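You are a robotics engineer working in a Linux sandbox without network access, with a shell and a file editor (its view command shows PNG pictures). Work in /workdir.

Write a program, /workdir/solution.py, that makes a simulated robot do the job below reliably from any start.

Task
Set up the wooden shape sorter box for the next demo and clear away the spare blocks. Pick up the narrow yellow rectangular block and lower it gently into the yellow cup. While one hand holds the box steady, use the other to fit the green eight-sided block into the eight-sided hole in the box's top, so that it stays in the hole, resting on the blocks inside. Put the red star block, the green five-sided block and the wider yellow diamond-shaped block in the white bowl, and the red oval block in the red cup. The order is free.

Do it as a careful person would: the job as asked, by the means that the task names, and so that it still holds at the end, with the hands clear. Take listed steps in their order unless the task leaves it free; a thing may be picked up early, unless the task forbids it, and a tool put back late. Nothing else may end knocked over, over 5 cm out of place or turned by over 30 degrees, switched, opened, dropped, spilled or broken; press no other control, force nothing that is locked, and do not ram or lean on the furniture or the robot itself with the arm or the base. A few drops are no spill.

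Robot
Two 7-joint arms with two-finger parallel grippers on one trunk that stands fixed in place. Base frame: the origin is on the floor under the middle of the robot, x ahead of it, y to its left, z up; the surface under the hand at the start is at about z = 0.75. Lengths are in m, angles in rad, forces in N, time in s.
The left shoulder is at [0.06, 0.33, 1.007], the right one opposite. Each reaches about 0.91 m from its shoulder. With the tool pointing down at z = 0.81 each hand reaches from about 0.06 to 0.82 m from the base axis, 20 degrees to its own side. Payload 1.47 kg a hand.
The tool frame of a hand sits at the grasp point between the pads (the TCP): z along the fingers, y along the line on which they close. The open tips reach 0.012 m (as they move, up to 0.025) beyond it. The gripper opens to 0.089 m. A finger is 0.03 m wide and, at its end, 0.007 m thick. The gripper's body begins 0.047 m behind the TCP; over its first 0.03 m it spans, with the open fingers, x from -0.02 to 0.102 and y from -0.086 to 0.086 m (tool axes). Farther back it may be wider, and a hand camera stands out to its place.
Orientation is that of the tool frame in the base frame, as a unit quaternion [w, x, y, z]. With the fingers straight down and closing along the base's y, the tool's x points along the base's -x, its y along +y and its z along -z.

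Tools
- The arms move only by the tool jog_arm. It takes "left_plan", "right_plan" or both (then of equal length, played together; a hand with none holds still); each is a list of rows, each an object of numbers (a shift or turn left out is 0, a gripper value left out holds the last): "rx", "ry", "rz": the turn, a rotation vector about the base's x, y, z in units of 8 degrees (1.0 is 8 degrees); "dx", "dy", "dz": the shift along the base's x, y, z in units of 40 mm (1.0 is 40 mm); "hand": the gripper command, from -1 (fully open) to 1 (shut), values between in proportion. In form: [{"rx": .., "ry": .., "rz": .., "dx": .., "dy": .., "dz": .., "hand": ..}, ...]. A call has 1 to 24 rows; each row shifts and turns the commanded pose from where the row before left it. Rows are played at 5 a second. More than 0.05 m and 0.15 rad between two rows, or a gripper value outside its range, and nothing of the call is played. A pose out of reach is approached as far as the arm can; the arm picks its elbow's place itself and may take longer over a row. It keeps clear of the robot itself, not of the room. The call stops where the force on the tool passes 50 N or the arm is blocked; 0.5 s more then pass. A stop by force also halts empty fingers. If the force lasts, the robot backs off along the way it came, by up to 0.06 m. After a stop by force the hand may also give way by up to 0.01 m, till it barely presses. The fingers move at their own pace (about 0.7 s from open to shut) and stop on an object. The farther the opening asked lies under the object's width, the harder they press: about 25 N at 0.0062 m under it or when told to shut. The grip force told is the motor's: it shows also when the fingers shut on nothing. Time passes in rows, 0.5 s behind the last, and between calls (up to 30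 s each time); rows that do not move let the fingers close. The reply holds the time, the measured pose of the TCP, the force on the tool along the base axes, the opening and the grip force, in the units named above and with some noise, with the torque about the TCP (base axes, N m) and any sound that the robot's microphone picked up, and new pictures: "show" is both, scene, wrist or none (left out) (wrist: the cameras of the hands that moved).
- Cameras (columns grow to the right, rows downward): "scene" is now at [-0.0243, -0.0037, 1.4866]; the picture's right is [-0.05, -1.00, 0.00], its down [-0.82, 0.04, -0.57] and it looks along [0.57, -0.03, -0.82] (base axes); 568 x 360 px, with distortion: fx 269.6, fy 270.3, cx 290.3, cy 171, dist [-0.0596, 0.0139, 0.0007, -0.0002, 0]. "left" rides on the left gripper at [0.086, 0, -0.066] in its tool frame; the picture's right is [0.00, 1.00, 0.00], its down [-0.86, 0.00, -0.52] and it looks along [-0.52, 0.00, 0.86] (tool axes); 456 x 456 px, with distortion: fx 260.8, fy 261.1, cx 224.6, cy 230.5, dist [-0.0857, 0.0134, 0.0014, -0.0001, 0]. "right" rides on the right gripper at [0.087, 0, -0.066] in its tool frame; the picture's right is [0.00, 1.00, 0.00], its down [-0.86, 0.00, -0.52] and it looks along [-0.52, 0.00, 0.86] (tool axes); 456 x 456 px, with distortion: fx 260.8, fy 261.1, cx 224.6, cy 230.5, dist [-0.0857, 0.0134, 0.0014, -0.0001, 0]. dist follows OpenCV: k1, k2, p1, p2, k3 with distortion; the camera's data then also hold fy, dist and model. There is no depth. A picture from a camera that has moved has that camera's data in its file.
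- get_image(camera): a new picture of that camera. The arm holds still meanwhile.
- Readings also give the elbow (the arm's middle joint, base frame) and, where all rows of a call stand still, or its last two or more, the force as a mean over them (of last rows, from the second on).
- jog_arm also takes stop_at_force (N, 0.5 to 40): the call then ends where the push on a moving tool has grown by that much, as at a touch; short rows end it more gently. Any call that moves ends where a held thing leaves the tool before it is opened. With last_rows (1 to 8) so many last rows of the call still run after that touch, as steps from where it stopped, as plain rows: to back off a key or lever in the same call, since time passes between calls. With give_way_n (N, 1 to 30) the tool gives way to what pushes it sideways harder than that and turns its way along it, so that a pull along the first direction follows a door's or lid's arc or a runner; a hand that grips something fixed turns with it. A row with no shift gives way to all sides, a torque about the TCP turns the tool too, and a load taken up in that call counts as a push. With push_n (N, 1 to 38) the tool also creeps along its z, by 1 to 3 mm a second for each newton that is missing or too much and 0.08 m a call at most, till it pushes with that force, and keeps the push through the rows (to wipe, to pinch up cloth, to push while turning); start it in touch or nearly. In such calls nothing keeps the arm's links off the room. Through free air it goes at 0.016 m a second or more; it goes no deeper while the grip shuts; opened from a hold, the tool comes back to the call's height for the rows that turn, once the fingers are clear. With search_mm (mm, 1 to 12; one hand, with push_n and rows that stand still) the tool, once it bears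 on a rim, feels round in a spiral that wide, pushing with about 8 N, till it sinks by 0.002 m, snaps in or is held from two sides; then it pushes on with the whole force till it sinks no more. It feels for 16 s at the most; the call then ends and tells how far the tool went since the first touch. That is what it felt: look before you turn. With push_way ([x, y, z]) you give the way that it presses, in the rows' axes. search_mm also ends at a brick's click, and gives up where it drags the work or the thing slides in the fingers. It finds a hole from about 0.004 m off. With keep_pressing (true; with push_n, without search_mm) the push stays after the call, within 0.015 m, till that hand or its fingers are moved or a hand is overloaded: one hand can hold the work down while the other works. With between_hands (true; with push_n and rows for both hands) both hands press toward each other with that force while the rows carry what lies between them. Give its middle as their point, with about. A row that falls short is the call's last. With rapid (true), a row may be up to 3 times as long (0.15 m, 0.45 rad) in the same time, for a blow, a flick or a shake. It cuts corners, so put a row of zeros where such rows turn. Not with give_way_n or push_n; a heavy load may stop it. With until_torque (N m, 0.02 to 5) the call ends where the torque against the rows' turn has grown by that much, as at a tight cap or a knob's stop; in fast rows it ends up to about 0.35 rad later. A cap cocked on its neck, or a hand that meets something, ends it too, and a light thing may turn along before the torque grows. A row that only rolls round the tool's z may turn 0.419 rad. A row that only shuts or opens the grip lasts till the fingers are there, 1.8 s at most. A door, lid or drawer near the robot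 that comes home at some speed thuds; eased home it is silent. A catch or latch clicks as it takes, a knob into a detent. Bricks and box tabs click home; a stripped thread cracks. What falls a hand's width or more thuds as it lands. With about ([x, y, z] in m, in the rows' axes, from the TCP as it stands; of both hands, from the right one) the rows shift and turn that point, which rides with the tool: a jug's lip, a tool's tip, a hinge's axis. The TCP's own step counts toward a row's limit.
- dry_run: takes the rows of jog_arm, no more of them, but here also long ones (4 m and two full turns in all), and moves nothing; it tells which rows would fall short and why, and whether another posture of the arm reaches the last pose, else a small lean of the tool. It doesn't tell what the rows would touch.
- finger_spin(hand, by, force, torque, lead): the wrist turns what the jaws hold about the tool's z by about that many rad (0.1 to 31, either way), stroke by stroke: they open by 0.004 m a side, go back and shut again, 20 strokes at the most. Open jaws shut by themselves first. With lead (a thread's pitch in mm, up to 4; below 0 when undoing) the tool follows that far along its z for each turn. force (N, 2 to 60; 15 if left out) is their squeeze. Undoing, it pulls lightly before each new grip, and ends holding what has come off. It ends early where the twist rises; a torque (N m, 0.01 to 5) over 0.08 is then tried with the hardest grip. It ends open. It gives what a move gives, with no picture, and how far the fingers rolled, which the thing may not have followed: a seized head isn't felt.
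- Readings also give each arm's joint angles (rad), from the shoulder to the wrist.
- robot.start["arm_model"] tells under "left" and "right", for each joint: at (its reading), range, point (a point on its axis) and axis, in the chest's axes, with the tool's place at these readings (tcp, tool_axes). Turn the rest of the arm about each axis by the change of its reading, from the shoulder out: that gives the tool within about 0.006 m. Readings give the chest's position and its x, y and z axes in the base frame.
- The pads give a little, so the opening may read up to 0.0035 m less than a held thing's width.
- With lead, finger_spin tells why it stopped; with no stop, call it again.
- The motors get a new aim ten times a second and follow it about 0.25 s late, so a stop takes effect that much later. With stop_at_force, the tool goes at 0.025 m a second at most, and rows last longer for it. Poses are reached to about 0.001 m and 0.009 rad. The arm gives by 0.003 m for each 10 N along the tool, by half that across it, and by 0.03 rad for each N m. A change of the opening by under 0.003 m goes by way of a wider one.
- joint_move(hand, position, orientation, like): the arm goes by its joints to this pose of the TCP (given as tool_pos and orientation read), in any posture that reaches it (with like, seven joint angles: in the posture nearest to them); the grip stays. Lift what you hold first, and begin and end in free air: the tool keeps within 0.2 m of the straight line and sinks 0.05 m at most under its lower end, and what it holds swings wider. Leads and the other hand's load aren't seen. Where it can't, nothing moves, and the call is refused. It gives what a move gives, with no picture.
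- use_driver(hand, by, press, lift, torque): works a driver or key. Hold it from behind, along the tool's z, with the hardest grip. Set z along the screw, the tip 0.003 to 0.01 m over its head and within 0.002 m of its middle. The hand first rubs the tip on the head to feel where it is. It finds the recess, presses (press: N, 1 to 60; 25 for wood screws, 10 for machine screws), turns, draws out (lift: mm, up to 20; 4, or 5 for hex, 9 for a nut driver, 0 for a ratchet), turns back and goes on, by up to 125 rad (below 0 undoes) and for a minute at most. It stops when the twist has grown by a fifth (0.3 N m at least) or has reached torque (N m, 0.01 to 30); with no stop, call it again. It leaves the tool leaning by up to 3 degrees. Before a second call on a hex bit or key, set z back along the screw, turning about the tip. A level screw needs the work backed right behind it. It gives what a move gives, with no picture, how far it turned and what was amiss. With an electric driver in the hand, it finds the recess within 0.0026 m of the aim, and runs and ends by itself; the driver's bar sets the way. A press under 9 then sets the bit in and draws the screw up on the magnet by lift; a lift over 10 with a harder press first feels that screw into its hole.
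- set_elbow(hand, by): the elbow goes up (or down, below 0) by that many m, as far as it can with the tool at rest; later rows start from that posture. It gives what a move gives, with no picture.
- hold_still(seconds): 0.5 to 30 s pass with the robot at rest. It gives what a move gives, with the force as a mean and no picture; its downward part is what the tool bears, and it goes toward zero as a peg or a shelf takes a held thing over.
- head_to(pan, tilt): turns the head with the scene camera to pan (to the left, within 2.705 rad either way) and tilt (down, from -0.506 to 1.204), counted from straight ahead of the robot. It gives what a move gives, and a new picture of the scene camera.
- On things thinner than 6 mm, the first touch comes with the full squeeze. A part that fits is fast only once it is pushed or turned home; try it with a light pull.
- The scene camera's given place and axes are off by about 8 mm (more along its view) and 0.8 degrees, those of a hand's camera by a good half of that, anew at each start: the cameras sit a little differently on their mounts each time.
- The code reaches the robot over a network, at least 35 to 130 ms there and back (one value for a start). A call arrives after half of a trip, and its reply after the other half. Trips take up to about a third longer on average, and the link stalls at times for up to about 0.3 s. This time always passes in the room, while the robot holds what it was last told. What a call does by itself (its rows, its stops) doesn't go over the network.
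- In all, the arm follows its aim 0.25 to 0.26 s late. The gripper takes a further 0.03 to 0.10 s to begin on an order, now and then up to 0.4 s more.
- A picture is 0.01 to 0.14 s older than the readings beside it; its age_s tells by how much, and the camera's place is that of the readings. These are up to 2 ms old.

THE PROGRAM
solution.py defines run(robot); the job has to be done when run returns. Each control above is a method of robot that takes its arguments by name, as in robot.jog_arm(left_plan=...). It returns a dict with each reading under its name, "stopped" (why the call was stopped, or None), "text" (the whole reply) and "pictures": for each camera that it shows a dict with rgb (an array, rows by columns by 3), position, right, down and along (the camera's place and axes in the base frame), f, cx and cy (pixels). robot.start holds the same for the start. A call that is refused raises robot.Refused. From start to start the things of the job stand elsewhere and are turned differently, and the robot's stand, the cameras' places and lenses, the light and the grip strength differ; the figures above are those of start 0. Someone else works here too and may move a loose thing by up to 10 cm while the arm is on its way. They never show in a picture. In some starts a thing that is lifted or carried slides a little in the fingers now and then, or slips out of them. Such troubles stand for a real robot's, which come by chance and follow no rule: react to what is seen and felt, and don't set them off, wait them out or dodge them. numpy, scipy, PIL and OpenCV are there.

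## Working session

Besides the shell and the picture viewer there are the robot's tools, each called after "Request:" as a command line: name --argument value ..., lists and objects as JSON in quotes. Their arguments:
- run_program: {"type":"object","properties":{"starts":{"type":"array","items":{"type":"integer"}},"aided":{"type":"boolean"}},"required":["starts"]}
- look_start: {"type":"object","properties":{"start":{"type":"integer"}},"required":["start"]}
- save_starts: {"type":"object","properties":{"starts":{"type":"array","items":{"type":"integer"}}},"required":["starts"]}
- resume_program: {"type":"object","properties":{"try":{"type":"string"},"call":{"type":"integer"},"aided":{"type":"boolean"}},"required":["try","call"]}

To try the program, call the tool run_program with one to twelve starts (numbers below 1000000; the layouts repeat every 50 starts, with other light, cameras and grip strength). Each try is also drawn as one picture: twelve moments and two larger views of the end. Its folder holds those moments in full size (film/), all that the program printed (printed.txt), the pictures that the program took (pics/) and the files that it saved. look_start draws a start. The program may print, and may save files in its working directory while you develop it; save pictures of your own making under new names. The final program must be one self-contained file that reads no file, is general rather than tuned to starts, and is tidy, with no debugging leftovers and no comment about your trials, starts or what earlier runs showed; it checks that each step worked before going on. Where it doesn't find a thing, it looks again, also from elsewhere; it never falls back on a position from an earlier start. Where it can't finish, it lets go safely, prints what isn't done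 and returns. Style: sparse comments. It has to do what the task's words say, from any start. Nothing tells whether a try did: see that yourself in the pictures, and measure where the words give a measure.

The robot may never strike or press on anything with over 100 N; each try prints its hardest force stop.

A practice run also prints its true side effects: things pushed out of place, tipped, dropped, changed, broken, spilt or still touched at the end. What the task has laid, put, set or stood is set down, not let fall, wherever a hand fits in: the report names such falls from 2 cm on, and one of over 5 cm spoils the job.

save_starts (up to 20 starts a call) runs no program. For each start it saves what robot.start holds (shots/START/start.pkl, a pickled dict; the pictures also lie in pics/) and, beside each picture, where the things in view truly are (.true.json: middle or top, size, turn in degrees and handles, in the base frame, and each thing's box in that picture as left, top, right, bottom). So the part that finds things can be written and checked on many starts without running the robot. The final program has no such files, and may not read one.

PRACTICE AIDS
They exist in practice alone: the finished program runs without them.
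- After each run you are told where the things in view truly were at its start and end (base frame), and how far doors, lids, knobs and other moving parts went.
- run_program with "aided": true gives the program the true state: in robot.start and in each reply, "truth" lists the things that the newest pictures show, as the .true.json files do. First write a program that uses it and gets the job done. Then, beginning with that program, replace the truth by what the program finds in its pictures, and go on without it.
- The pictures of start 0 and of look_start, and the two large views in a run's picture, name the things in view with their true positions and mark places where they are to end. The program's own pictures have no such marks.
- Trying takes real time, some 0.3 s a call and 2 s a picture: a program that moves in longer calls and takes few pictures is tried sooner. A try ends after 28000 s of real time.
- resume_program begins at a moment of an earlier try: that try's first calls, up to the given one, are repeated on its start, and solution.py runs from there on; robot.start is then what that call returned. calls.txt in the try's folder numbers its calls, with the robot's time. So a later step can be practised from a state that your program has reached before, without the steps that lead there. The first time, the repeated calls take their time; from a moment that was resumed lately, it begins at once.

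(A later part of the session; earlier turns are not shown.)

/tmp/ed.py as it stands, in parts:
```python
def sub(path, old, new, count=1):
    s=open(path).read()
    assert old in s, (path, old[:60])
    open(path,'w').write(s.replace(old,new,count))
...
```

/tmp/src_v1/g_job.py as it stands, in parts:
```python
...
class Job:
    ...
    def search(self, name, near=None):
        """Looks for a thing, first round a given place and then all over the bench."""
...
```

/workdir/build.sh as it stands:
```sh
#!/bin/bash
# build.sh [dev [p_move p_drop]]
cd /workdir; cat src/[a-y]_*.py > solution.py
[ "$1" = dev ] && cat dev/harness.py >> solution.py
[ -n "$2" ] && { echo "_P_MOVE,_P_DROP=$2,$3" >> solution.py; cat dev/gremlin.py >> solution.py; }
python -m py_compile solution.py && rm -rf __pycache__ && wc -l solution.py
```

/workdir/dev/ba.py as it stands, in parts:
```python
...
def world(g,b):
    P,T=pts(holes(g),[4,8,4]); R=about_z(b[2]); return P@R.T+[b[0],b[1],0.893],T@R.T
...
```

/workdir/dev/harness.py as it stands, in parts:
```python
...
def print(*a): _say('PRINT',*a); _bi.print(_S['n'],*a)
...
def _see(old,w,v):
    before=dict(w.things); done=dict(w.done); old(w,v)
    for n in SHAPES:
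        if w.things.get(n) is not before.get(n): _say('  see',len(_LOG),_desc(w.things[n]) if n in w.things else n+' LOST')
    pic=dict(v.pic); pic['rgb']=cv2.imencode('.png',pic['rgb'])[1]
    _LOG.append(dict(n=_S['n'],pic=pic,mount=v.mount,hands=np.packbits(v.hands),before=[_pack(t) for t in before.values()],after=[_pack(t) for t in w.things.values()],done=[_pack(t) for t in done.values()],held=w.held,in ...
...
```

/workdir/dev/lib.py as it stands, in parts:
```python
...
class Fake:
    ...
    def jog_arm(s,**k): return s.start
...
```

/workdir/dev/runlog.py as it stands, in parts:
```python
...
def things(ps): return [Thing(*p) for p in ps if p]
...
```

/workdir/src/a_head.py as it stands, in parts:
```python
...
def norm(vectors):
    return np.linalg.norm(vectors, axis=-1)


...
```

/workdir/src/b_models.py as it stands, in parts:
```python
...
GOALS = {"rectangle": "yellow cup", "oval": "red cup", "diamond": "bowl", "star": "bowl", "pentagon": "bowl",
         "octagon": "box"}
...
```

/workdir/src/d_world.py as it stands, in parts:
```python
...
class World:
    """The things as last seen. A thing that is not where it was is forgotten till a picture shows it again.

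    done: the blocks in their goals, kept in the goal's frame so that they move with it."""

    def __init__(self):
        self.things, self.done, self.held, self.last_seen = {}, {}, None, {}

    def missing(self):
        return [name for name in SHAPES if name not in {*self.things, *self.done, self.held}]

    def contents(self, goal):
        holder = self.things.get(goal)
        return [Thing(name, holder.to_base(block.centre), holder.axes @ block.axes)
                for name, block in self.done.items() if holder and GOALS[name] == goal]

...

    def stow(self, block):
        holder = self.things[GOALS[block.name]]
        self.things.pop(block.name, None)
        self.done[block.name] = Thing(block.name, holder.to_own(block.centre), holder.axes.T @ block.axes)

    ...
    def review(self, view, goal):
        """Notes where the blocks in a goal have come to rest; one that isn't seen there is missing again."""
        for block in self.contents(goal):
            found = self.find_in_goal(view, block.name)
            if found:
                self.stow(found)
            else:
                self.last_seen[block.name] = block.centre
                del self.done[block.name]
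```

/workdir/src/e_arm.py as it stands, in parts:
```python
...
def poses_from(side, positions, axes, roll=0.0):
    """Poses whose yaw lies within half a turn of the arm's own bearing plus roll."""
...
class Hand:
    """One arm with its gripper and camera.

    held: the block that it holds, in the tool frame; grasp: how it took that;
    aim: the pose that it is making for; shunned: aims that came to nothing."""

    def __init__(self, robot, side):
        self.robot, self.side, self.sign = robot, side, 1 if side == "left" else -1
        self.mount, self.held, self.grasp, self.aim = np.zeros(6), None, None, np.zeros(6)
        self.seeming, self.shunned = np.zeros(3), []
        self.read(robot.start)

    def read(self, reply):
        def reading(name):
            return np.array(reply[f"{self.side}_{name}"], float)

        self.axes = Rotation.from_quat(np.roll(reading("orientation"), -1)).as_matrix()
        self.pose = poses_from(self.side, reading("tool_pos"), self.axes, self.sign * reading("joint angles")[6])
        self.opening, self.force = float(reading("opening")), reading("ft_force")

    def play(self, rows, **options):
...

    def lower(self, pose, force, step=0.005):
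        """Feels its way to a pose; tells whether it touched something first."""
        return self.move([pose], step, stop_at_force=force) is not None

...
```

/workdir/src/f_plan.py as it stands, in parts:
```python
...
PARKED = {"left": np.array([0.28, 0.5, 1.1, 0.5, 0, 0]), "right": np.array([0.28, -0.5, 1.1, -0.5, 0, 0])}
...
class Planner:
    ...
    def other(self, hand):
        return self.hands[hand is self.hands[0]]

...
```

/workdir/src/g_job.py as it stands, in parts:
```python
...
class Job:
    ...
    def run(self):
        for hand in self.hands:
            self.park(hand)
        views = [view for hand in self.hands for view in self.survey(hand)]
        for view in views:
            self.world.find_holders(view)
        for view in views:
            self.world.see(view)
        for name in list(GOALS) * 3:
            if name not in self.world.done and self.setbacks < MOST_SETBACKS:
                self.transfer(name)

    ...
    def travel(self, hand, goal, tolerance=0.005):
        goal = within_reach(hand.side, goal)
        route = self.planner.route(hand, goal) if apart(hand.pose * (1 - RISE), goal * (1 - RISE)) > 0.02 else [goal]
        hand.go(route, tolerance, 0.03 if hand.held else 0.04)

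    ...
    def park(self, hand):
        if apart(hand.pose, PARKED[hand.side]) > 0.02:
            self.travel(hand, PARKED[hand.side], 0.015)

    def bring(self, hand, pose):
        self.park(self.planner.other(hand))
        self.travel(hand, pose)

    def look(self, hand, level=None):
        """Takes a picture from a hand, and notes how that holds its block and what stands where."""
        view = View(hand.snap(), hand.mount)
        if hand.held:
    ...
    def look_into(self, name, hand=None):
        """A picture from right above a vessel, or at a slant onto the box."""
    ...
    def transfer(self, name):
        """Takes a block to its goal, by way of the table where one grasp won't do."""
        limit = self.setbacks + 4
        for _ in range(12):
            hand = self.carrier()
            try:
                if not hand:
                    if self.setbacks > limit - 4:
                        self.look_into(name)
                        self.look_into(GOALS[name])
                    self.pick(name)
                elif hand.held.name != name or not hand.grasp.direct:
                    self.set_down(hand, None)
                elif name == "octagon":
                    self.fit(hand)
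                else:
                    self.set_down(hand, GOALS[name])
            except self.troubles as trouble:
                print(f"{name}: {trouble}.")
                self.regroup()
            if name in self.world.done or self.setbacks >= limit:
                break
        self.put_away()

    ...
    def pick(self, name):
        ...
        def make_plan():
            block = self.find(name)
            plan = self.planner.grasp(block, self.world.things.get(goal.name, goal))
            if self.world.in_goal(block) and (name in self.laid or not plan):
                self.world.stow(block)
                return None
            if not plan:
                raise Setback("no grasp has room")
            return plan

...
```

```bash
cd /workdir && python - <<'E'
import re,glob
import numpy as np
for d in sorted(glob.glob('runs/01[789]_start*')):
    J={'l':[],'r':[]}
    for l in open(d+'/log.txt'):
        m=re.search(r'^\[(\d+) .*jog_arm (\w) .* J \[(.*?)\] el ([\d.]+)',l)
        if m: J[m[2]].append([int(m[1])]+[float(x) for x in m[3].split()])
    o=d[5:]
    for h in 'lr':
        a=np.array(J[h]); 
        o+=f" | {h} "+' '.join(f'{a[:,k].min():.1f}..{a[:,k].max():.1f}' for k in (1,2,3,5,7))
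    print(o)
E
grep -E "travel|PRINT|jog_arm" runs/019_start32/log.txt | grep -v "1 {'show" | sed -E "s/f \[.*J/J/" | cut -c1-150 | awk '/PRINT/{p=NR} {a[NR]=$0} END{for(i=p-40;i<p+12;i++)print a[i]}'
```

```text
017_start11 | l -0.6..1.0 -0.8..1.0 -0.4..0.6 -0.5..0.2 -0.7..0.9 | r -0.3..0.5 -1.1..0.5 -0.4..0.4 -0.4..1.1 -0.9..1.2
017_start15 | l 0.0..0.9 -0.9..1.1 -0.7..0.2 -0.5..0.9 -1.0..1.4 | r -0.1..0.8 -0.8..0.9 -0.9..0.4 -0.8..0.4 -2.2..2.0
017_start16 | l -0.3..1.5 -1.1..1.0 -1.5..0.6 -0.6..0.5 -1.4..1.8 | r -0.5..0.8 -0.9..1.1 -0.3..0.9 -0.8..0.2 -0.6..1.4
017_start17 | l -0.1..0.6 -0.8..0.5 -0.5..0.3 -0.5..0.9 -0.5..1.0 | r -2.1..0.4 -1.2..0.9 -0.3..2.2 -0.3..0.9 -1.0..0.8
017_start18 | l -0.1..1.2 -1.0..1.1 -0.6..0.3 -1.0..0.4 -1.4..1.2 | r -0.7..0.6 -0.7..0.9 -0.4..1.2 -0.7..0.7 -0.4..2.2
017_start19 | l -0.1..0.8 -0.8..1.0 -0.5..0.1 -0.5..0.3 -0.2..1.1 | r -0.2..1.1 -1.1..0.7 -0.7..0.2 -0.6..1.2 -1.6..1.5
017_start20 | l -0.8..0.3 -0.7..0.8 -0.2..1.3 -0.5..0.4 -0.7..1.4 | r -0.2..0.5 -0.9..0.8 -0.5..0.4 -0.8..0.8 -1.4..2.1
017_start9 | l -0.4..0.3 -0.7..0.6 -0.3..0.7 -0.4..0.2 -0.5..1.1 | r -0.2..0.6 -0.8..1.2 -0.4..0.4 -0.5..0.9 -1.2..2.0
018_start21 | l -0.2..1.6 -1.2..1.0 -0.8..0.4 -0.7..0.6 -2.1..2.0 | r -0.5..0.6 -0.8..1.0 -0.5..0.6 -0.4..0.3 -0.7..1.7
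018_start22 | l -0.4..0.7 -0.7..0.2 -0.2..0.6 -0.4..0.2 -1.9..2.1 | r -0.6..0.5 -0.9..1.0 -0.4..0.6 -0.6..0.8 -1.4..1.4
018_start23 | l -0.2..0.8 -0.8..0.7 -0.5..0.5 -0.4..0.2 -0.6..1.7 | r -2.2..0.4 -1.2..1.3 -0.3..2.3 -1.0..1.5 -3.0..2.1
018_start24 | l -0.2..1.2 -1.0..1.1 -0.6..0.4 -0.5..0.4 -1.4..0.8 | r -1.0..0.3 -0.9..1.1 -0.3..1.0 -0.7..0.6 -0.6..1.7
018_start25 | l -0.3..0.4 -0.7..0.9 -0.3..0.5 -0.4..0.1 -0.5..1.0 | r -0.0..0.6 -0.9..1.0 -0.6..0.0 -0.4..1.0 -0.4..1.4
018_start26 | l -0.2..0.3 -0.7..0.9 -0.3..0.4 -0.4..0.9 -0.4..1.4 | r -0.1..0.6 -0.8..0.9 -0.3..0.6 -0.5..0.3 -0.4..1.1
018_start27 | l -0.6..1.0 -0.8..1.1 -0.3..0.9 -0.7..1.0 -0.5..1.0 | r -0.3..0.7 -1.6..0.9 -0.5..0.6 -0.4..0.1 -0.4..1.1
018_start28 | l -0.3..1.4 -0.9..1.2 -0.9..0.5 -0.8..0.9 -0.6..1.6 | r -0.4..0.5 -0.7..0.8 -0.4..0.8 -0.6..0.3 -0.4..1.3
018_start29 | l -0.2..1.2 -0.9..1.1 -0.8..0.4 -0.4..0.7 -1.4..1.3 | r -0.7..0.6 -0.8..0.9 -0.5..1.6 -0.6..0.5 -1.9..1.8
018_start30 | l -0.2..0.8 -0.7..1.0 -0.4..0.4 -0.4..1.0 -0.4..1.2 | r -0.1..0.8 -0.8..0.7 -0.4..0.3 -0.3..0.2 -1.3..1.8
019_start31 | l -0.1..0.4 -0.8..0.5 -0.5..0.4 -0.4..0.0 -0.4..1.9 | r -0.7..0.6 -0.7..1.1 -0.3..0.9 -0.7..0.4 -0.6..1.9
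019_start32 | l 0.1..3.1 -1.4..0.9 -2.2..0.4 -1.1..0.3 -1.4..1.9 | r -0.3..0.6 -1.3..0.9 -0.3..0.5 -0.2..0.6 -1.0..1.7
019_start33 | l -0.3..0.5 -0.8..1.0 -0.4..0.6 -0.4..1.0 -0.5..0.9 | r -0.3..2.9 -1.3..1.1 -2.8..0.5 -0.8..1.2 -2.4..0.7
019_start34 | l -0.3..0.8 -0.8..0.8 -0.4..0.5 -0.4..0.1 -0.6..0.8 | r -1.0..0.2 -0.8..1.1 -0.3..1.1 -0.8..0.4 -0.9..2.0
019_start35 | l -0.1..0.7 -0.8..0.9 -0.5..0.3 -0.4..0.1 -0.8..1.0 | r -0.1..0.7 -1.0..0.8 -0.4..0.3 -0.5..0.6 -0.9..1.8
019_start36 | l -0.3..0.5 -0.7..1.2 -0.4..0.5 -0.4..-0.0 -0.4..1.3 | r -0.1..0.8 -0.8..0.8 -0.6..0.2 -0.3..1.2 -1.0..1.3
[198 t382 c61]  travel right [ 0.27  -0.352  1.05  -0.105  0.298 -0.032]
[199 t385 c61]     jog_arm r 9   pos [0.2685, -0.352, 1.051] J [-0.1 -1.3 -0.   2.7 -0.   1.4  0. ] el 1.1446 
[200 t385 c61]  travel right [ 0.28 -0.5   1.1  -0.5   0.    0.  ]
[201 t388 c62]     jog_arm r 8   pos [0.2779, -0.4994, 1.1025] J [-0.3 -0.7 -0.3  2.2 -0.2  1.6  0. ] el 1.2633 
[201 t388 c62]  travel left [0.42 0.22 1.12 0.   0.3  0.  ]
[202 t391 c62]     jog_arm l 11   pos [0.4223, 0.2197, 1.115] J [ 1.5 -0.8 -0.7  2.2 -0.7  1.5  0.9] el 1.2365 
[203 t392 c62]     jog_arm l 2   pos [0.4199, 0.2201, 1.1215] J [ 1.5 -0.8 -0.7  2.2 -0.7  1.5  0.9] el 1.2336 
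[204 t392 c62]  travel left [0.58 0.08 1.12 0.   0.3  0.  ]
[205 t395 c62]     jog_arm l 9   pos [0.5796, 0.0795, 1.1224] J [ 2.6 -0.4 -1.8  1.5 -0.6  1.3  0.8] el 1.279 
[206 t396 c62]  travel left [0.58 0.08 1.1  0.   0.65 0.  ]
[207 t398 c62]     jog_arm l 6   pos [0.5804, 0.0807, 1.099] J [ 1.8 -0.2 -1.2  1.9 -0.8  0.8  1. ] el 1.2969 
[208 t399 c62]  travel left [0.28 0.5  1.1  0.5  0.   0.  ]
[209 t403 c63]     jog_arm l 16   pos [0.282, 0.4994, 1.1011] J [ 0.9 -1.2 -0.7  2.1 -0.7  2.   0.8] el 1.1434 
[209 t403 c63]  travel right [ 0.42 -0.24  1.12  0.    0.3   0.  ]
[210 t406 c63]     jog_arm r 11   pos [0.4219, -0.2425, 1.121] J [ 0.  -0.6  0.2  2.2  0.   1.2  0.2] el 1.2775 
[211 t406 c63]  travel right [ 0.6  -0.26  1.12  0.    0.3   0.  ]
[212 t409 c63]     jog_arm r 8   pos [0.601, -0.2599, 1.1182] J [-0.  -0.   0.2  1.7 -0.   1.1  0.2] el 1.3014 
[213 t410 c63]  travel right [ 0.58 -0.2   1.1   0.    0.65  0.  ]
[214 t412 c63]     jog_arm r 6   pos [0.5809, -0.1994, 1.0996] J [ 0.  -0.2  0.3  2.2 -0.2  0.6  0.4] el 1.3078 
[215 t413 c64]  travel right [ 0.28 -0.5   1.1  -0.5   0.    0.  ]
[216 t416 c64]     jog_arm r 14   pos [0.2792, -0.4991, 1.1009] J [-0.2 -0.7 -0.3  2.2 -0.2  1.6  0.1] el 1.2614 
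[216 t416 c64]  travel left [0.33 0.05 1.05 0.   0.3  0.  ]
[217 t420 c64]     jog_arm l 16   pos [0.3295, 0.0512, 1.0504] J [ 1.4 -0.5 -0.4  2.3 -0.5  1.2  1.2] el 1.2903 
[218 t421 c64]  travel left [ 0.45  0.36  1.05 -0.5   0.3  -0.1 ]
[219 t424 c65]     jog_arm l 12   pos [0.4485, 0.3611, 1.0498] J [ 1.2 -1.1 -0.9  2.3 -0.8  1.3  0.1] el 1.175 
[220 t425 c65]  travel left [ 0.7   0.12  1.05 -0.4   0.45 -0.1 ]
[221 t428 c65]     jog_arm l 12   pos [0.7024, 0.116, 1.0504] J [ 2.6 -0.7 -1.9  1.5 -0.9  1.1  0.4] el 1.222 
[222 t430 c65]     jog_arm l 2   pos [0.7008, 0.1208, 1.0495] J [ 2.6 -0.7 -1.9  1.5 -0.9  1.   0.4] el 1.2215 
[223 t430 c65]  travel left [0.52 0.   1.03 0.   0.4  0.  ]
[224 t433 c65]     jog_arm l 9   pos [0.5176, 0.0003, 1.0292] J [ 2.6 -0.3 -1.7  1.9 -0.7  1.1  1.1] el 1.2805 
[225 t434 c66]  travel left [0.28 0.5  1.1  0.5  0.   0.  ]
[226 t438 c66]     jog_arm l 18   pos [0.2789, 0.5029, 1.0983] J [ 1.1 -1.4 -0.6  2.1 -0.8  2.2  0.9] el 1.1114 
[226 t438 c66]  travel right [ 0.33 -0.12  1.03  0.3   0.3   0.  ]
[227 t442 c66]     jog_arm r 14   pos [0.33, -0.1198, 1.0297] J [ 0.2 -0.8  0.5  2.5  0.2  1.1  0.2] el 1.2523 
[228 t442 c66]  travel right [ 0.45 -0.45  1.03  0.    0.3   0.  ]
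[229 t446 c66]     jog_arm r 12   pos [0.4487, -0.4487, 1.0281] J [-0.1 -0.5 -0.2  2.4  0.   0.9 -0.3] el 1.2929 
[230 t447 c66]  travel right [ 0.72 -0.38  1.03  0.    0.45  0.  ]
[231 t450 c67]     jog_arm r 10   pos [0.723, -0.3795, 1.0319] J [-0.   0.3 -0.1  1.6  0.1  0.8 -0.1] el 1.2677 
[232 t450 c67]  travel right [ 0.72 -0.1   1.03  0.3   0.45  0.1 ]
[233 t453 c67]     jog_arm r 10   pos [0.7187, -0.1008, 1.0312] J [ 0.3  0.4  0.1  1.4 -0.1  0.8  0.1] el 1.2492 
[234 t454 c67] PRINT pentagon: the bowl was not found.
[235 t456 c67]  travel right [ 0.331 -0.037  0.93   0.824  0.204  0.22 ]
[236 t460 c67]     jog_arm r 15   pos [0.3312, -0.0386, 0.9283] J [ 0.6 -0.4  0.3  2.6  0.2  0.6 -0.2] el 1.2961 
[237 t461 c68]  travel right [ 0.299 -0.262  1.05   0.276  0.289  0.082]
[238 t464 c68]     jog_arm r 12   pos [0.2968, -0.2664, 1.0506] J [ 0.3 -1.1  0.   2.7  0.   1.3 -0. ] el 1.1813 
[239 t465 c68]  travel right [ 0.428 -0.258  1.05   0.195  0.294  0.058]
[240 t468 c68]     jog_arm r 7   pos [0.4294, -0.2539, 1.0496] J [ 0.2 -0.6 -0.   2.4 -0.   1.   0. ] el 1.2814 
[241 t468 c69]  travel right [ 0.281 -0.169  1.05   0.629  0.243  0.177]
[242 t471 c69]     jog_arm r 8   pos [0.2807, -0.169, 1.0488] J [ 0.5 -1.   0.1  2.6  0.1  1.2 -0.1] el 1.2072 
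[243 t472 c69]  travel right [ 0.27  -0.352  1.05  -0.105  0.298 -0.032]
[244 t474 c69]     jog_arm r 9   pos [0.2713, -0.3511, 1.0529] J [ 0.1 -1.3 -0.1  2.7 -0.1  1.4  0.1] el 1.1443 
[245 t475 c69]  travel right [ 0.277 -0.269  0.946  0.272  0.289  0.081]
```

```bash
cd /workdir && for r in 017_start17 018_start23 019_start33; do echo "## $r"; grep -E "== |jog_arm r" runs/$r/log.txt | grep -v "r 1 {'show" | sed -E "s/f \[.*J/J/; s/\{.*\}//; s/jog_arm//; s/ c[0-9]+\]/]/" | awk '{ if ($0 ~ /==/) {print; next}; match($0,/J \[[^]]*\]/); j=substr($0,RSTART,RLENGTH); if (j!=p) print; p=j }' | python -c "
import sys,re
L=[l.rstrip() for l in sys.stdin]
def w(l):
    m=re.search(r'J \[(.*?)\]',l)
    return max(abs(float(x)) for x in m[1].split()[0:3:2]) if m else 0
first=next(i for i,l in enumerate(L) if w(l)>1.4)
last=max(i for i,l in enumerate(L) if w(l)>1.4)
for l in L[max(0,first-7):min(first+9,last+3)]: print(re.sub(' +',' ',l)[:120])
print('...', last-first); print(re.sub(' +',' ',L[min(last+1,len(L)-1)])[:120])
"; done
```

```text
## 017_start17
[141 t260] r 3 pos [0.3457, -0.3784, 0.8867] J [-0.6 -0.4 0.6 2.6 -0. 1.1 -0.9] el 1.2906
[142 t263] r 12 pos [0.3462, -0.3785, 0.8351] J [-0.7 -0.3 0.7 2.7 -0.1 0.9 -0.8] el 1.2991
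[143 t266] r 14 pos [0.3454, -0.3779, 0.818] J [-0.7 -0.2 0.7 2.7 -0.2 0.8 -0.8] el 1.3008
[146 t270] r 5 pos [0.3458, -0.3778, 0.8938] J [-0.6 -0.4 0.6 2.6 -0. 1.1 -0.9] el 1.2911
[147 t273] r 13 pos [0.309, -0.3396, 0.945] J [-0.5 -1.2 0.4 3. 0.5 1.1 -0.4] el 1.1464
[148 t274] == transfer ['octagon']
[148 t274] == pick ['octagon']
[149 t281] r 19 pos [0.3693, 0.2814, 0.9408] J [-1.5 -1. 2.1 1.1 0.8 1.4 -0.3] el 1.1528
[153 t285] r 4 pos [0.3709, 0.2822, 0.83] J [-1.5 -1.1 2.2 1.2 0.9 1.2 -0.3] el 1.1224
[155 t287] r 2 pos [0.3679, 0.2844, 0.8228] J [-1.5 -1.1 2.2 1.2 0.9 1.2 -0.4] el 1.1193
[156 t289] r 6 pos [0.3682, 0.2827, 0.7991] J [-1.5 -1.1 2.2 1.2 0.9 1.1 -0.4] el 1.1088
[160 t293] r 4 pos [0.3686, 0.2831, 0.8583] J [-1.5 -1. 2.1 1.2 0.9 1.2 -0.4] el 1.1285
[160 t293] == fit []
[161 t298] r 17 pos [0.5784, 0.1211, 1.011] J [-2.1 -1. 2. 0.7 0.8 1.6 0.1] el 1.1453
[166 t306] == press []
[169 t313] r 5 pos [0.5762, 0.1202, 0.977] J [-1.9 -1. 2. 1. 0.8 1.5 0.1] el 1.1548
... 13
[180 t328] == finish []
## 018_start23
[95 t182] == transfer ['diamond']
[95 t182] == pick ['diamond']
[96 t191] r 16 pos [0.2797, -0.4987, 1.1012] J [-1.2 -0.7 0.4 2.2 0.2 1.6 -0.5] el 1.2553
[108 t209] == set_down ['bowl']
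[121 t233] == transfer ['star']
[121 t233] == pick ['star']
[123 t249] r 21 pos [0.3949, 0.014, 0.9361] J [-0.9 -1. 1.4 2.1 1. 1.3 -0.5] el 1.1785
[127 t254] r 4 pos [0.3919, 0.0115, 0.8273] J [-1. -1. 1.6 2.2 1.2 1.1 -0.5] el 1.15
[129 t257] r 2 pos [0.3925, 0.013, 0.8184] J [-1. -1.1 1.7 2.2 1.2 1.1 -0.5] el 1.1466
[130 t258] r 6 pos [0.3926, 0.0124, 0.7971] J [-1. -1.1 1.7 2.2 1.3 1.1 -0.5] el 1.1451
[134 t263] r 4 pos [0.3935, 0.0122, 0.8565] J [-1. -1. 1.6 2.2 1.1 1.2 -0.5] el 1.1599
[134 t263] == set_down ['bowl']
[135 t267] r 14 pos [0.4076, -0.2183, 0.9692] J [-0.9 -0.8 0.9 2.4 0.7 1.3 -1.2] el 1.234
[137 t270] r 4 pos [0.407, -0.2189, 0.892] J [-0.9 -0.7 1.1 2.5 0.9 1.1 -1.3] el 1.2352
[139 t273] r 3 pos [0.4065, -0.2167, 0.8786] J [-0.9 -0.7 1.2 2.6 0.9 1. -1.3] el 1.2394
[140 t276] r 12 pos [0.4065, -0.216, 0.8273] J [-1. -0.6 1.4 2.6 1. 0.8 -1.3] el 1.253
... 71
[273 t518] == finish []
## 019_start33
[227 t465] r 10 pos [0.2915, -0.213, 1.0505] J [ 0.9 -1.1 -0.3 2.6 -0.4 1.3 0.4] el 1.179
[229 t469] r 10 pos [0.2892, -0.3948, 1.0486] J [ 0.5 -1.3 -0.4 2.7 -0.5 1.5 0.6] el 1.1331
[231 t473] r 12 pos [0.4216, -0.2384, 1.1205] J [ 0.8 -0.6 -0.4 2.2 -0.4 1.3 0.6] el 1.2709
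[233 t477] r 9 pos [0.5988, -0.2601, 1.1189] J [ 0.8 -0. -0.7 1.7 -0.1 1.1 0.2] el 1.3009
[235 t480] r 6 pos [0.58, -0.2005, 1.1002] J [ 0.8 -0.3 -0.5 2.1 -0.5 0.7 0.6] el 1.301
[237 t485] r 14 pos [0.3298, -0.1211, 1.0289] J [ 1. -0.7 -0.2 2.5 -0.4 1.1 0.7] el 1.2695
[239 t490] r 15 pos [0.4514, -0.4472, 1.0319] J [ 0.8 -0.8 -0.9 2.3 -0.6 1.1 0.2] el 1.2456
[241 t494] r 13 pos [0.7183, -0.3829, 1.0301] J [ 2.2 -0.5 -2. 1.6 -0.6 0.9 0.3] el 1.2475
[243 t499] r 13 pos [0.7213, -0.0986, 1.0289] J [ 2.8 -0.7 -2.1 1.4 -0.8 1. 0.5] el 1.218
[244 t500] == regroup []
[245 t503] == set_down []
[246 t506] r 11 pos [0.581, -0.0381, 0.9528] J [ 2.8 -0.6 -2. 1.6 -0.6 1.2 0.6] el 1.2267
[248 t509] r 5 pos [0.58, -0.0387, 0.8396] J [ 2.9 -0.8 -2.2 1.7 -0.8 1. 0.7] el 1.2
[251 t513] r 5 pos [0.5815, -0.0371, 0.8104] J [ 2.9 -0.8 -2.2 1.7 -0.8 0.9 0.7] el 1.1865
[256 t519] r 4 pos [0.5811, -0.0379, 0.8434] J [ 2.9 -0.8 -2.2 1.7 -0.8 1. 0.7] el 1.2003
[256 t519] == transfer ['octagon']
... 45
[341 t689] r 12 pos [0.2798, -0.5012, 1.0983] J [ 1.6 0.8 -2.6 2.2 0.4 1.7 -0.6] el 1.2407
```

```bash
cd /workdir && tail -5 runs/019_start33/calls.txt | cut -c1-150; cp solution.py /tmp/sol_keep.py; cat > solution.py <<'E'
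import numpy as np
def run(robot):
    s=robot.start
    print(s['right_joint angles'], s['right_tool_pos'], s['right_orientation'], s['right_elbow'], s['time'])
    for hand,like in (('right',[-0.2,-0.7,-0.3,2.2,-0.2,1.6,0.1]),('left',[-0.2,-0.7,-0.3,2.2,-0.2,1.6,0.1])):
        print(s[hand+'_joint angles'])
        r=robot.joint_move(hand=hand,position=list(s[hand+'_tool_pos']),orientation=list(s[hand+'_orientation']),like=like)
        print(r['text'])
    r=robot.jog_arm(right_plan=[{'dx':1.0}]*3)
    print(r['right_tool_pos'],r['right_joint angles'],r['right_opening'])
E
```

```text
337 680.9 s jog_arm
338 682.5 s jog_arm
339 684.8 s jog_arm
340 685.7 s jog_arm
341 689.2 s jog_arm
```

Request:
resume_program --try "019_start33" --call 341 --aided true

```text
start 33: the program ran to its end; ended at 691 s after 3 calls; force stops 0; side effects: none; picture: runs/020_start33/film.png
truly, at the start (base frame, m): rectangle block middle [0.415, 0.143, 0.913], turned -100.0 degrees; cup yellow top [0.694, 0.008, 0.754], turned 91.0 degrees; shape sorter box middle [0.446, 0.184, 0.821], turned -84.0 degrees; octagon block middle [0.327, 0.217, 0.77], turned -71.0 degrees; octagon hole top [0.412, 0.208, 0.886], turned -84.0 degrees; star block middle [0.297, 0.048, 0.77], turned 174.0 degrees; bowl top [0.482, -0.363, 0.757], turned -18.0 degrees; pentagon block middle [0.505, -0.156, 0.77], turned -141.0 degrees; diamond block middle [0.284, -0.244, 0.77], turned -94.0 degrees; oval block middle [0.531, -0.073, 0.77], turned -166.0 degrees; cup red top [0.431, -0.058, 0.754], turned 169.0 degrees; clover block middle [0.403, 0.206, 0.839], turned 6.0 degrees; sliding lid middle [0.44, 0.245, 0.829], slid to -0.0 (shut 0.0, open 0.12); hexagon block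 middle [0.403, 0.206, 0.805], turned -84.0 degrees; nesting cup middle [0.431, -0.058, 0.781], turned 169.0 degrees; parallelogram block middle [0.407, 0.15, 0.779], turned -80.0 degrees
truly, at the end (base frame, m): rectangle block middle [0.694, 0.007, 0.774], turned -135.0 degrees; cup yellow top [0.694, 0.008, 0.754], turned 91.0 degrees; shape sorter box middle [0.446, 0.184, 0.821], turned -84.0 degrees; octagon block middle [0.412, 0.208, 0.876], turned -39.0 degrees; octagon hole top [0.412, 0.208, 0.886], turned -84.0 degrees; star block middle [0.468, -0.34, 0.782], turned 177.0 degrees; bowl top [0.48, -0.358, 0.757], turned -19.0 degrees; pentagon block middle [0.453, -0.372, 0.788], turned -156.0 degrees; diamond block middle [0.492, -0.367, 0.778], turned -123.0 degrees; oval block middle [0.416, -0.068, 0.774], turned -127.0 degrees; cup red top [0.428, -0.063, 0.754], turned 175.0 degrees; round peg middle [0.41, -0.54, 0.784], turned -90.0 degrees; square peg middle [0.41, -0.59, 0.784], turned -90.0 degrees; hexagonal peg middle [0.41, -0.64, 0.784], turned -90.0 degrees; sorting tray middle [0.375, -0.6, 0.762], turned -90.0 degrees; bowl middle [0.48, -0.358, 0.778], turned -19.0 degrees
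truly, parts that move: sliding lid slides from 0 (shut) to 120 (open) mm: -0 at the start, -0 to -0 on the way, -0 at the end
[1.642, 0.796, -2.644, 2.197, 0.349, 1.688, -0.593] [0.2797, -0.501, 1.1032] [-0.006, 0.968, -0.25, -0.006] [0.073, -0.1502, 1.242] 684.4
[1.642, 0.796, -2.644, 2.197, 0.349, 1.688, -0.593]
time: 688.1
left_tool_pos: [0.2773, 0.4996, 1.0999]
left_orientation: [-0.004, 0.969, 0.249, -0.001]
left_ft_force: [0.2, 0.0, -0.3]
left_ft_torque: [0.03, 0.01, 0.03]
left_opening: 0.0002
left_grip_force: 17.4
left_joint angles: [-0.094, -0.742, -0.349, 2.236, -0.241, 1.616, 0.136]
left_elbow: [-0.1034, 0.3345, 1.2585]
right_tool_pos: [0.2797, -0.5008, 1.1032]
right_orientation: [-0.005, 0.968, -0.251, -0.005]
right_ft_force: [-0.7, 1.2, 0.1]
right_ft_torque: [0.03, -0.01, 0.0]
right_opening: 0.0412
right_grip_force: 0.0
right_joint angles: [-0.201, -0.696, -0.295, 2.213, -0.18, 1.614, 0.07]
right_elbow: [-0.0886, -0.3166, 1.2632]
chest position: [-0.0001, 0.0002, 1.007]
chest axes: [[1.0, 0.0, 0.0], [0.0, 1.0, 0.0], [0.0, 0.0, 1.0]]
head pan, tilt: [-0.035, 0.833]
[-0.094, -0.742, -0.349, 2.236, -0.241, 1.616, 0.136]
time: 689.1
left_tool_pos: [0.2774, 0.4997, 1.0998]
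left_orientation: [-0.004, 0.969, 0.249, -0.001]
left_ft_force: [0.0, -0.2, -0.3]
left_ft_torque: [0.01, -0.02, 0.0]
left_opening: 0.0002
left_grip_force: 17.1
left_joint angles: [-0.166, -0.726, -0.307, 2.239, -0.209, 1.606, 0.096]
left_elbow: [-0.0973, 0.321, 1.2607]
right_tool_pos: [0.2798, -0.501, 1.1034]
right_orientation: [-0.005, 0.968, -0.25, -0.005]
right_ft_force: [1.0, -0.9, -0.1]
right_ft_torque: [0.02, 0.0, -0.02]
right_opening: 0.0412
right_grip_force: 0.0
right_joint angles: [-0.199, -0.696, -0.297, 2.213, -0.18, 1.614, 0.07]
right_elbow: [-0.0886, -0.3178, 1.2621]
chest position: [-0.0001, 0.0001, 1.007]
chest axes: [[1.0, 0.0, 0.0], [0.0, 1.0, 0.0001], [0.0, -0.0001, 1.0]]
head pan, tilt: [-0.035, 0.833]
[0.399, -0.5023, 1.1032] [-0.126, -0.33, -0.283, 1.967, -0.082, 1.504, 0.115] 0.0412
```

```bash
cd /workdir && PYTHONPATH=dev python - <<'E'
from ed import *
sub('src/e_arm.py','''    aim: the pose that it is making for; shunned: aims that came to nothing."""''','''    aim: the pose that it is making for; shunned: aims that came to nothing;
    twist: how far the shoulder's two upright joints have wound up."""''')
sub('src/e_arm.py','''        self.axes = Rotation.from_quat(np.roll(reading("orientation"), -1)).as_matrix()
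        self.pose = poses_from(self.side, reading("tool_pos"), self.axes, self.sign * reading("joint angles")[6])
        self.opening, self.force = float(reading("opening")), reading("ft_force")
''','''        self.orientation, joints = reading("orientation"), reading("joint angles")
        self.axes = Rotation.from_quat(np.roll(self.orientation, -1)).as_matrix()
        self.pose = poses_from(self.side, reading("tool_pos"), self.axes, self.sign * joints[6])
        self.opening, self.twist = float(reading("opening")), np.abs(joints[[0, 2]]).max()
''')
sub('src/e_arm.py','''    def lower(self, pose''','''    def unwind(self, joints):
        """Takes the posture nearest to the joint angles, with the tool at the same pose."""
        with contextlib.suppress(self.robot.Refused):
            self.read(self.robot.joint_move(hand=self.side, position=self.pose[:3].tolist(),
                                            orientation=self.orientation.tolist(), like=joints))

    def lower(self, pose''')
sub('src/f_plan.py','''LEANS =''','''PARKED_JOINTS = [-0.2, -0.7, -0.3, 2.2, -0.2, 1.6, 0.1]
LEANS =''')
sub('src/g_job.py','''            self.travel(hand, PARKED[hand.side], 0.015)

    def bring(self, hand, pose):
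        self.park(self.planner.other(hand))
''','''            self.travel(hand, PARKED[hand.side], 0.015)
            if hand.twist > 0.7:
                hand.unwind(PARKED_JOINTS)

    def bring(self, hand, pose):
        self.park(self.planner.other(hand))
        if hand.twist > (2.4 if hand.held else 1.5) and norm((hand.pose - pose)[:2]) > 0.1:
            self.park(hand)
''')
# verification as its own step
sub('src/d_world.py','''    done: the blocks in their goals, kept in the goal's frame so that they move with it."""''','''    stowed: the blocks in their goals, kept in the goal's frame so that they move with it;
    done: the names of those that a picture has shown there."""''')
s=open('src/d_world.py').read()
s=s.replace('self.things, self.done, self.held, self.last_seen = {}, {}, None, {}','self.things, self.stowed, self.last_seen, self.done, self.held = {}, {}, {}, set(), None')
s=s.replace('*self.done,','*self.stowed,').replace('self.done.items()','self.stowed.items()').replace('self.done[block.name] = Thing','self.stowed[block.name] = Thing')
s=s.replace('''    def stow(self, block):
        holder = self.things[GOALS[block.name]]
''','''    def stow(self, block, seen=True):
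        if seen:
            self.done.add(block.name)
        holder = self.things[GOALS[block.name]]
''')
s=s.replace('''                del self.done[block.name]''','''                self.done.discard(block.name)
                del self.stowed[block.name]''')
open('src/d_world.py','w').write(s)
s=open('src/f_plan.py').read()
s=s.replace('self.world.done','self.world.stowed')
open('src/f_plan.py','w').write(s)
sub('src/g_job.py','''                if not hand:
                    if self.setbacks''','''                if name in self.world.stowed:
                    self.world.review(self.look_into(GOALS[name]), GOALS[name])
                elif not hand:
                    if self.setbacks''')
sub('src/g_job.py','''            self.world.stow(block)
            self.laid.add''','''            self.world.stow(block, seen=False)
            self.laid.add''')
sub('dev/harness.py','done=dict(w.done)','done=dict(w.stowed)')
E
grep -n "\.done\|\.force" src/*.py dev/harness.py dev/gremlin.py; ./build.sh dev 0 0.3
```

```text
src/d_world.py:12:        self.things, self.stowed, self.last_seen, self.done, self.held = {}, {}, {}, set(), None
src/d_world.py:27:            self.done.add(block.name)
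src/d_world.py:168:                self.done.discard(block.name)
src/g_job.py:36:            if name not in self.world.done and self.setbacks < MOST_SETBACKS:
src/g_job.py:47:            if name not in self.world.done:
src/g_job.py:186:            if name in self.world.done or self.setbacks >= limit:
1734 solution.py
```

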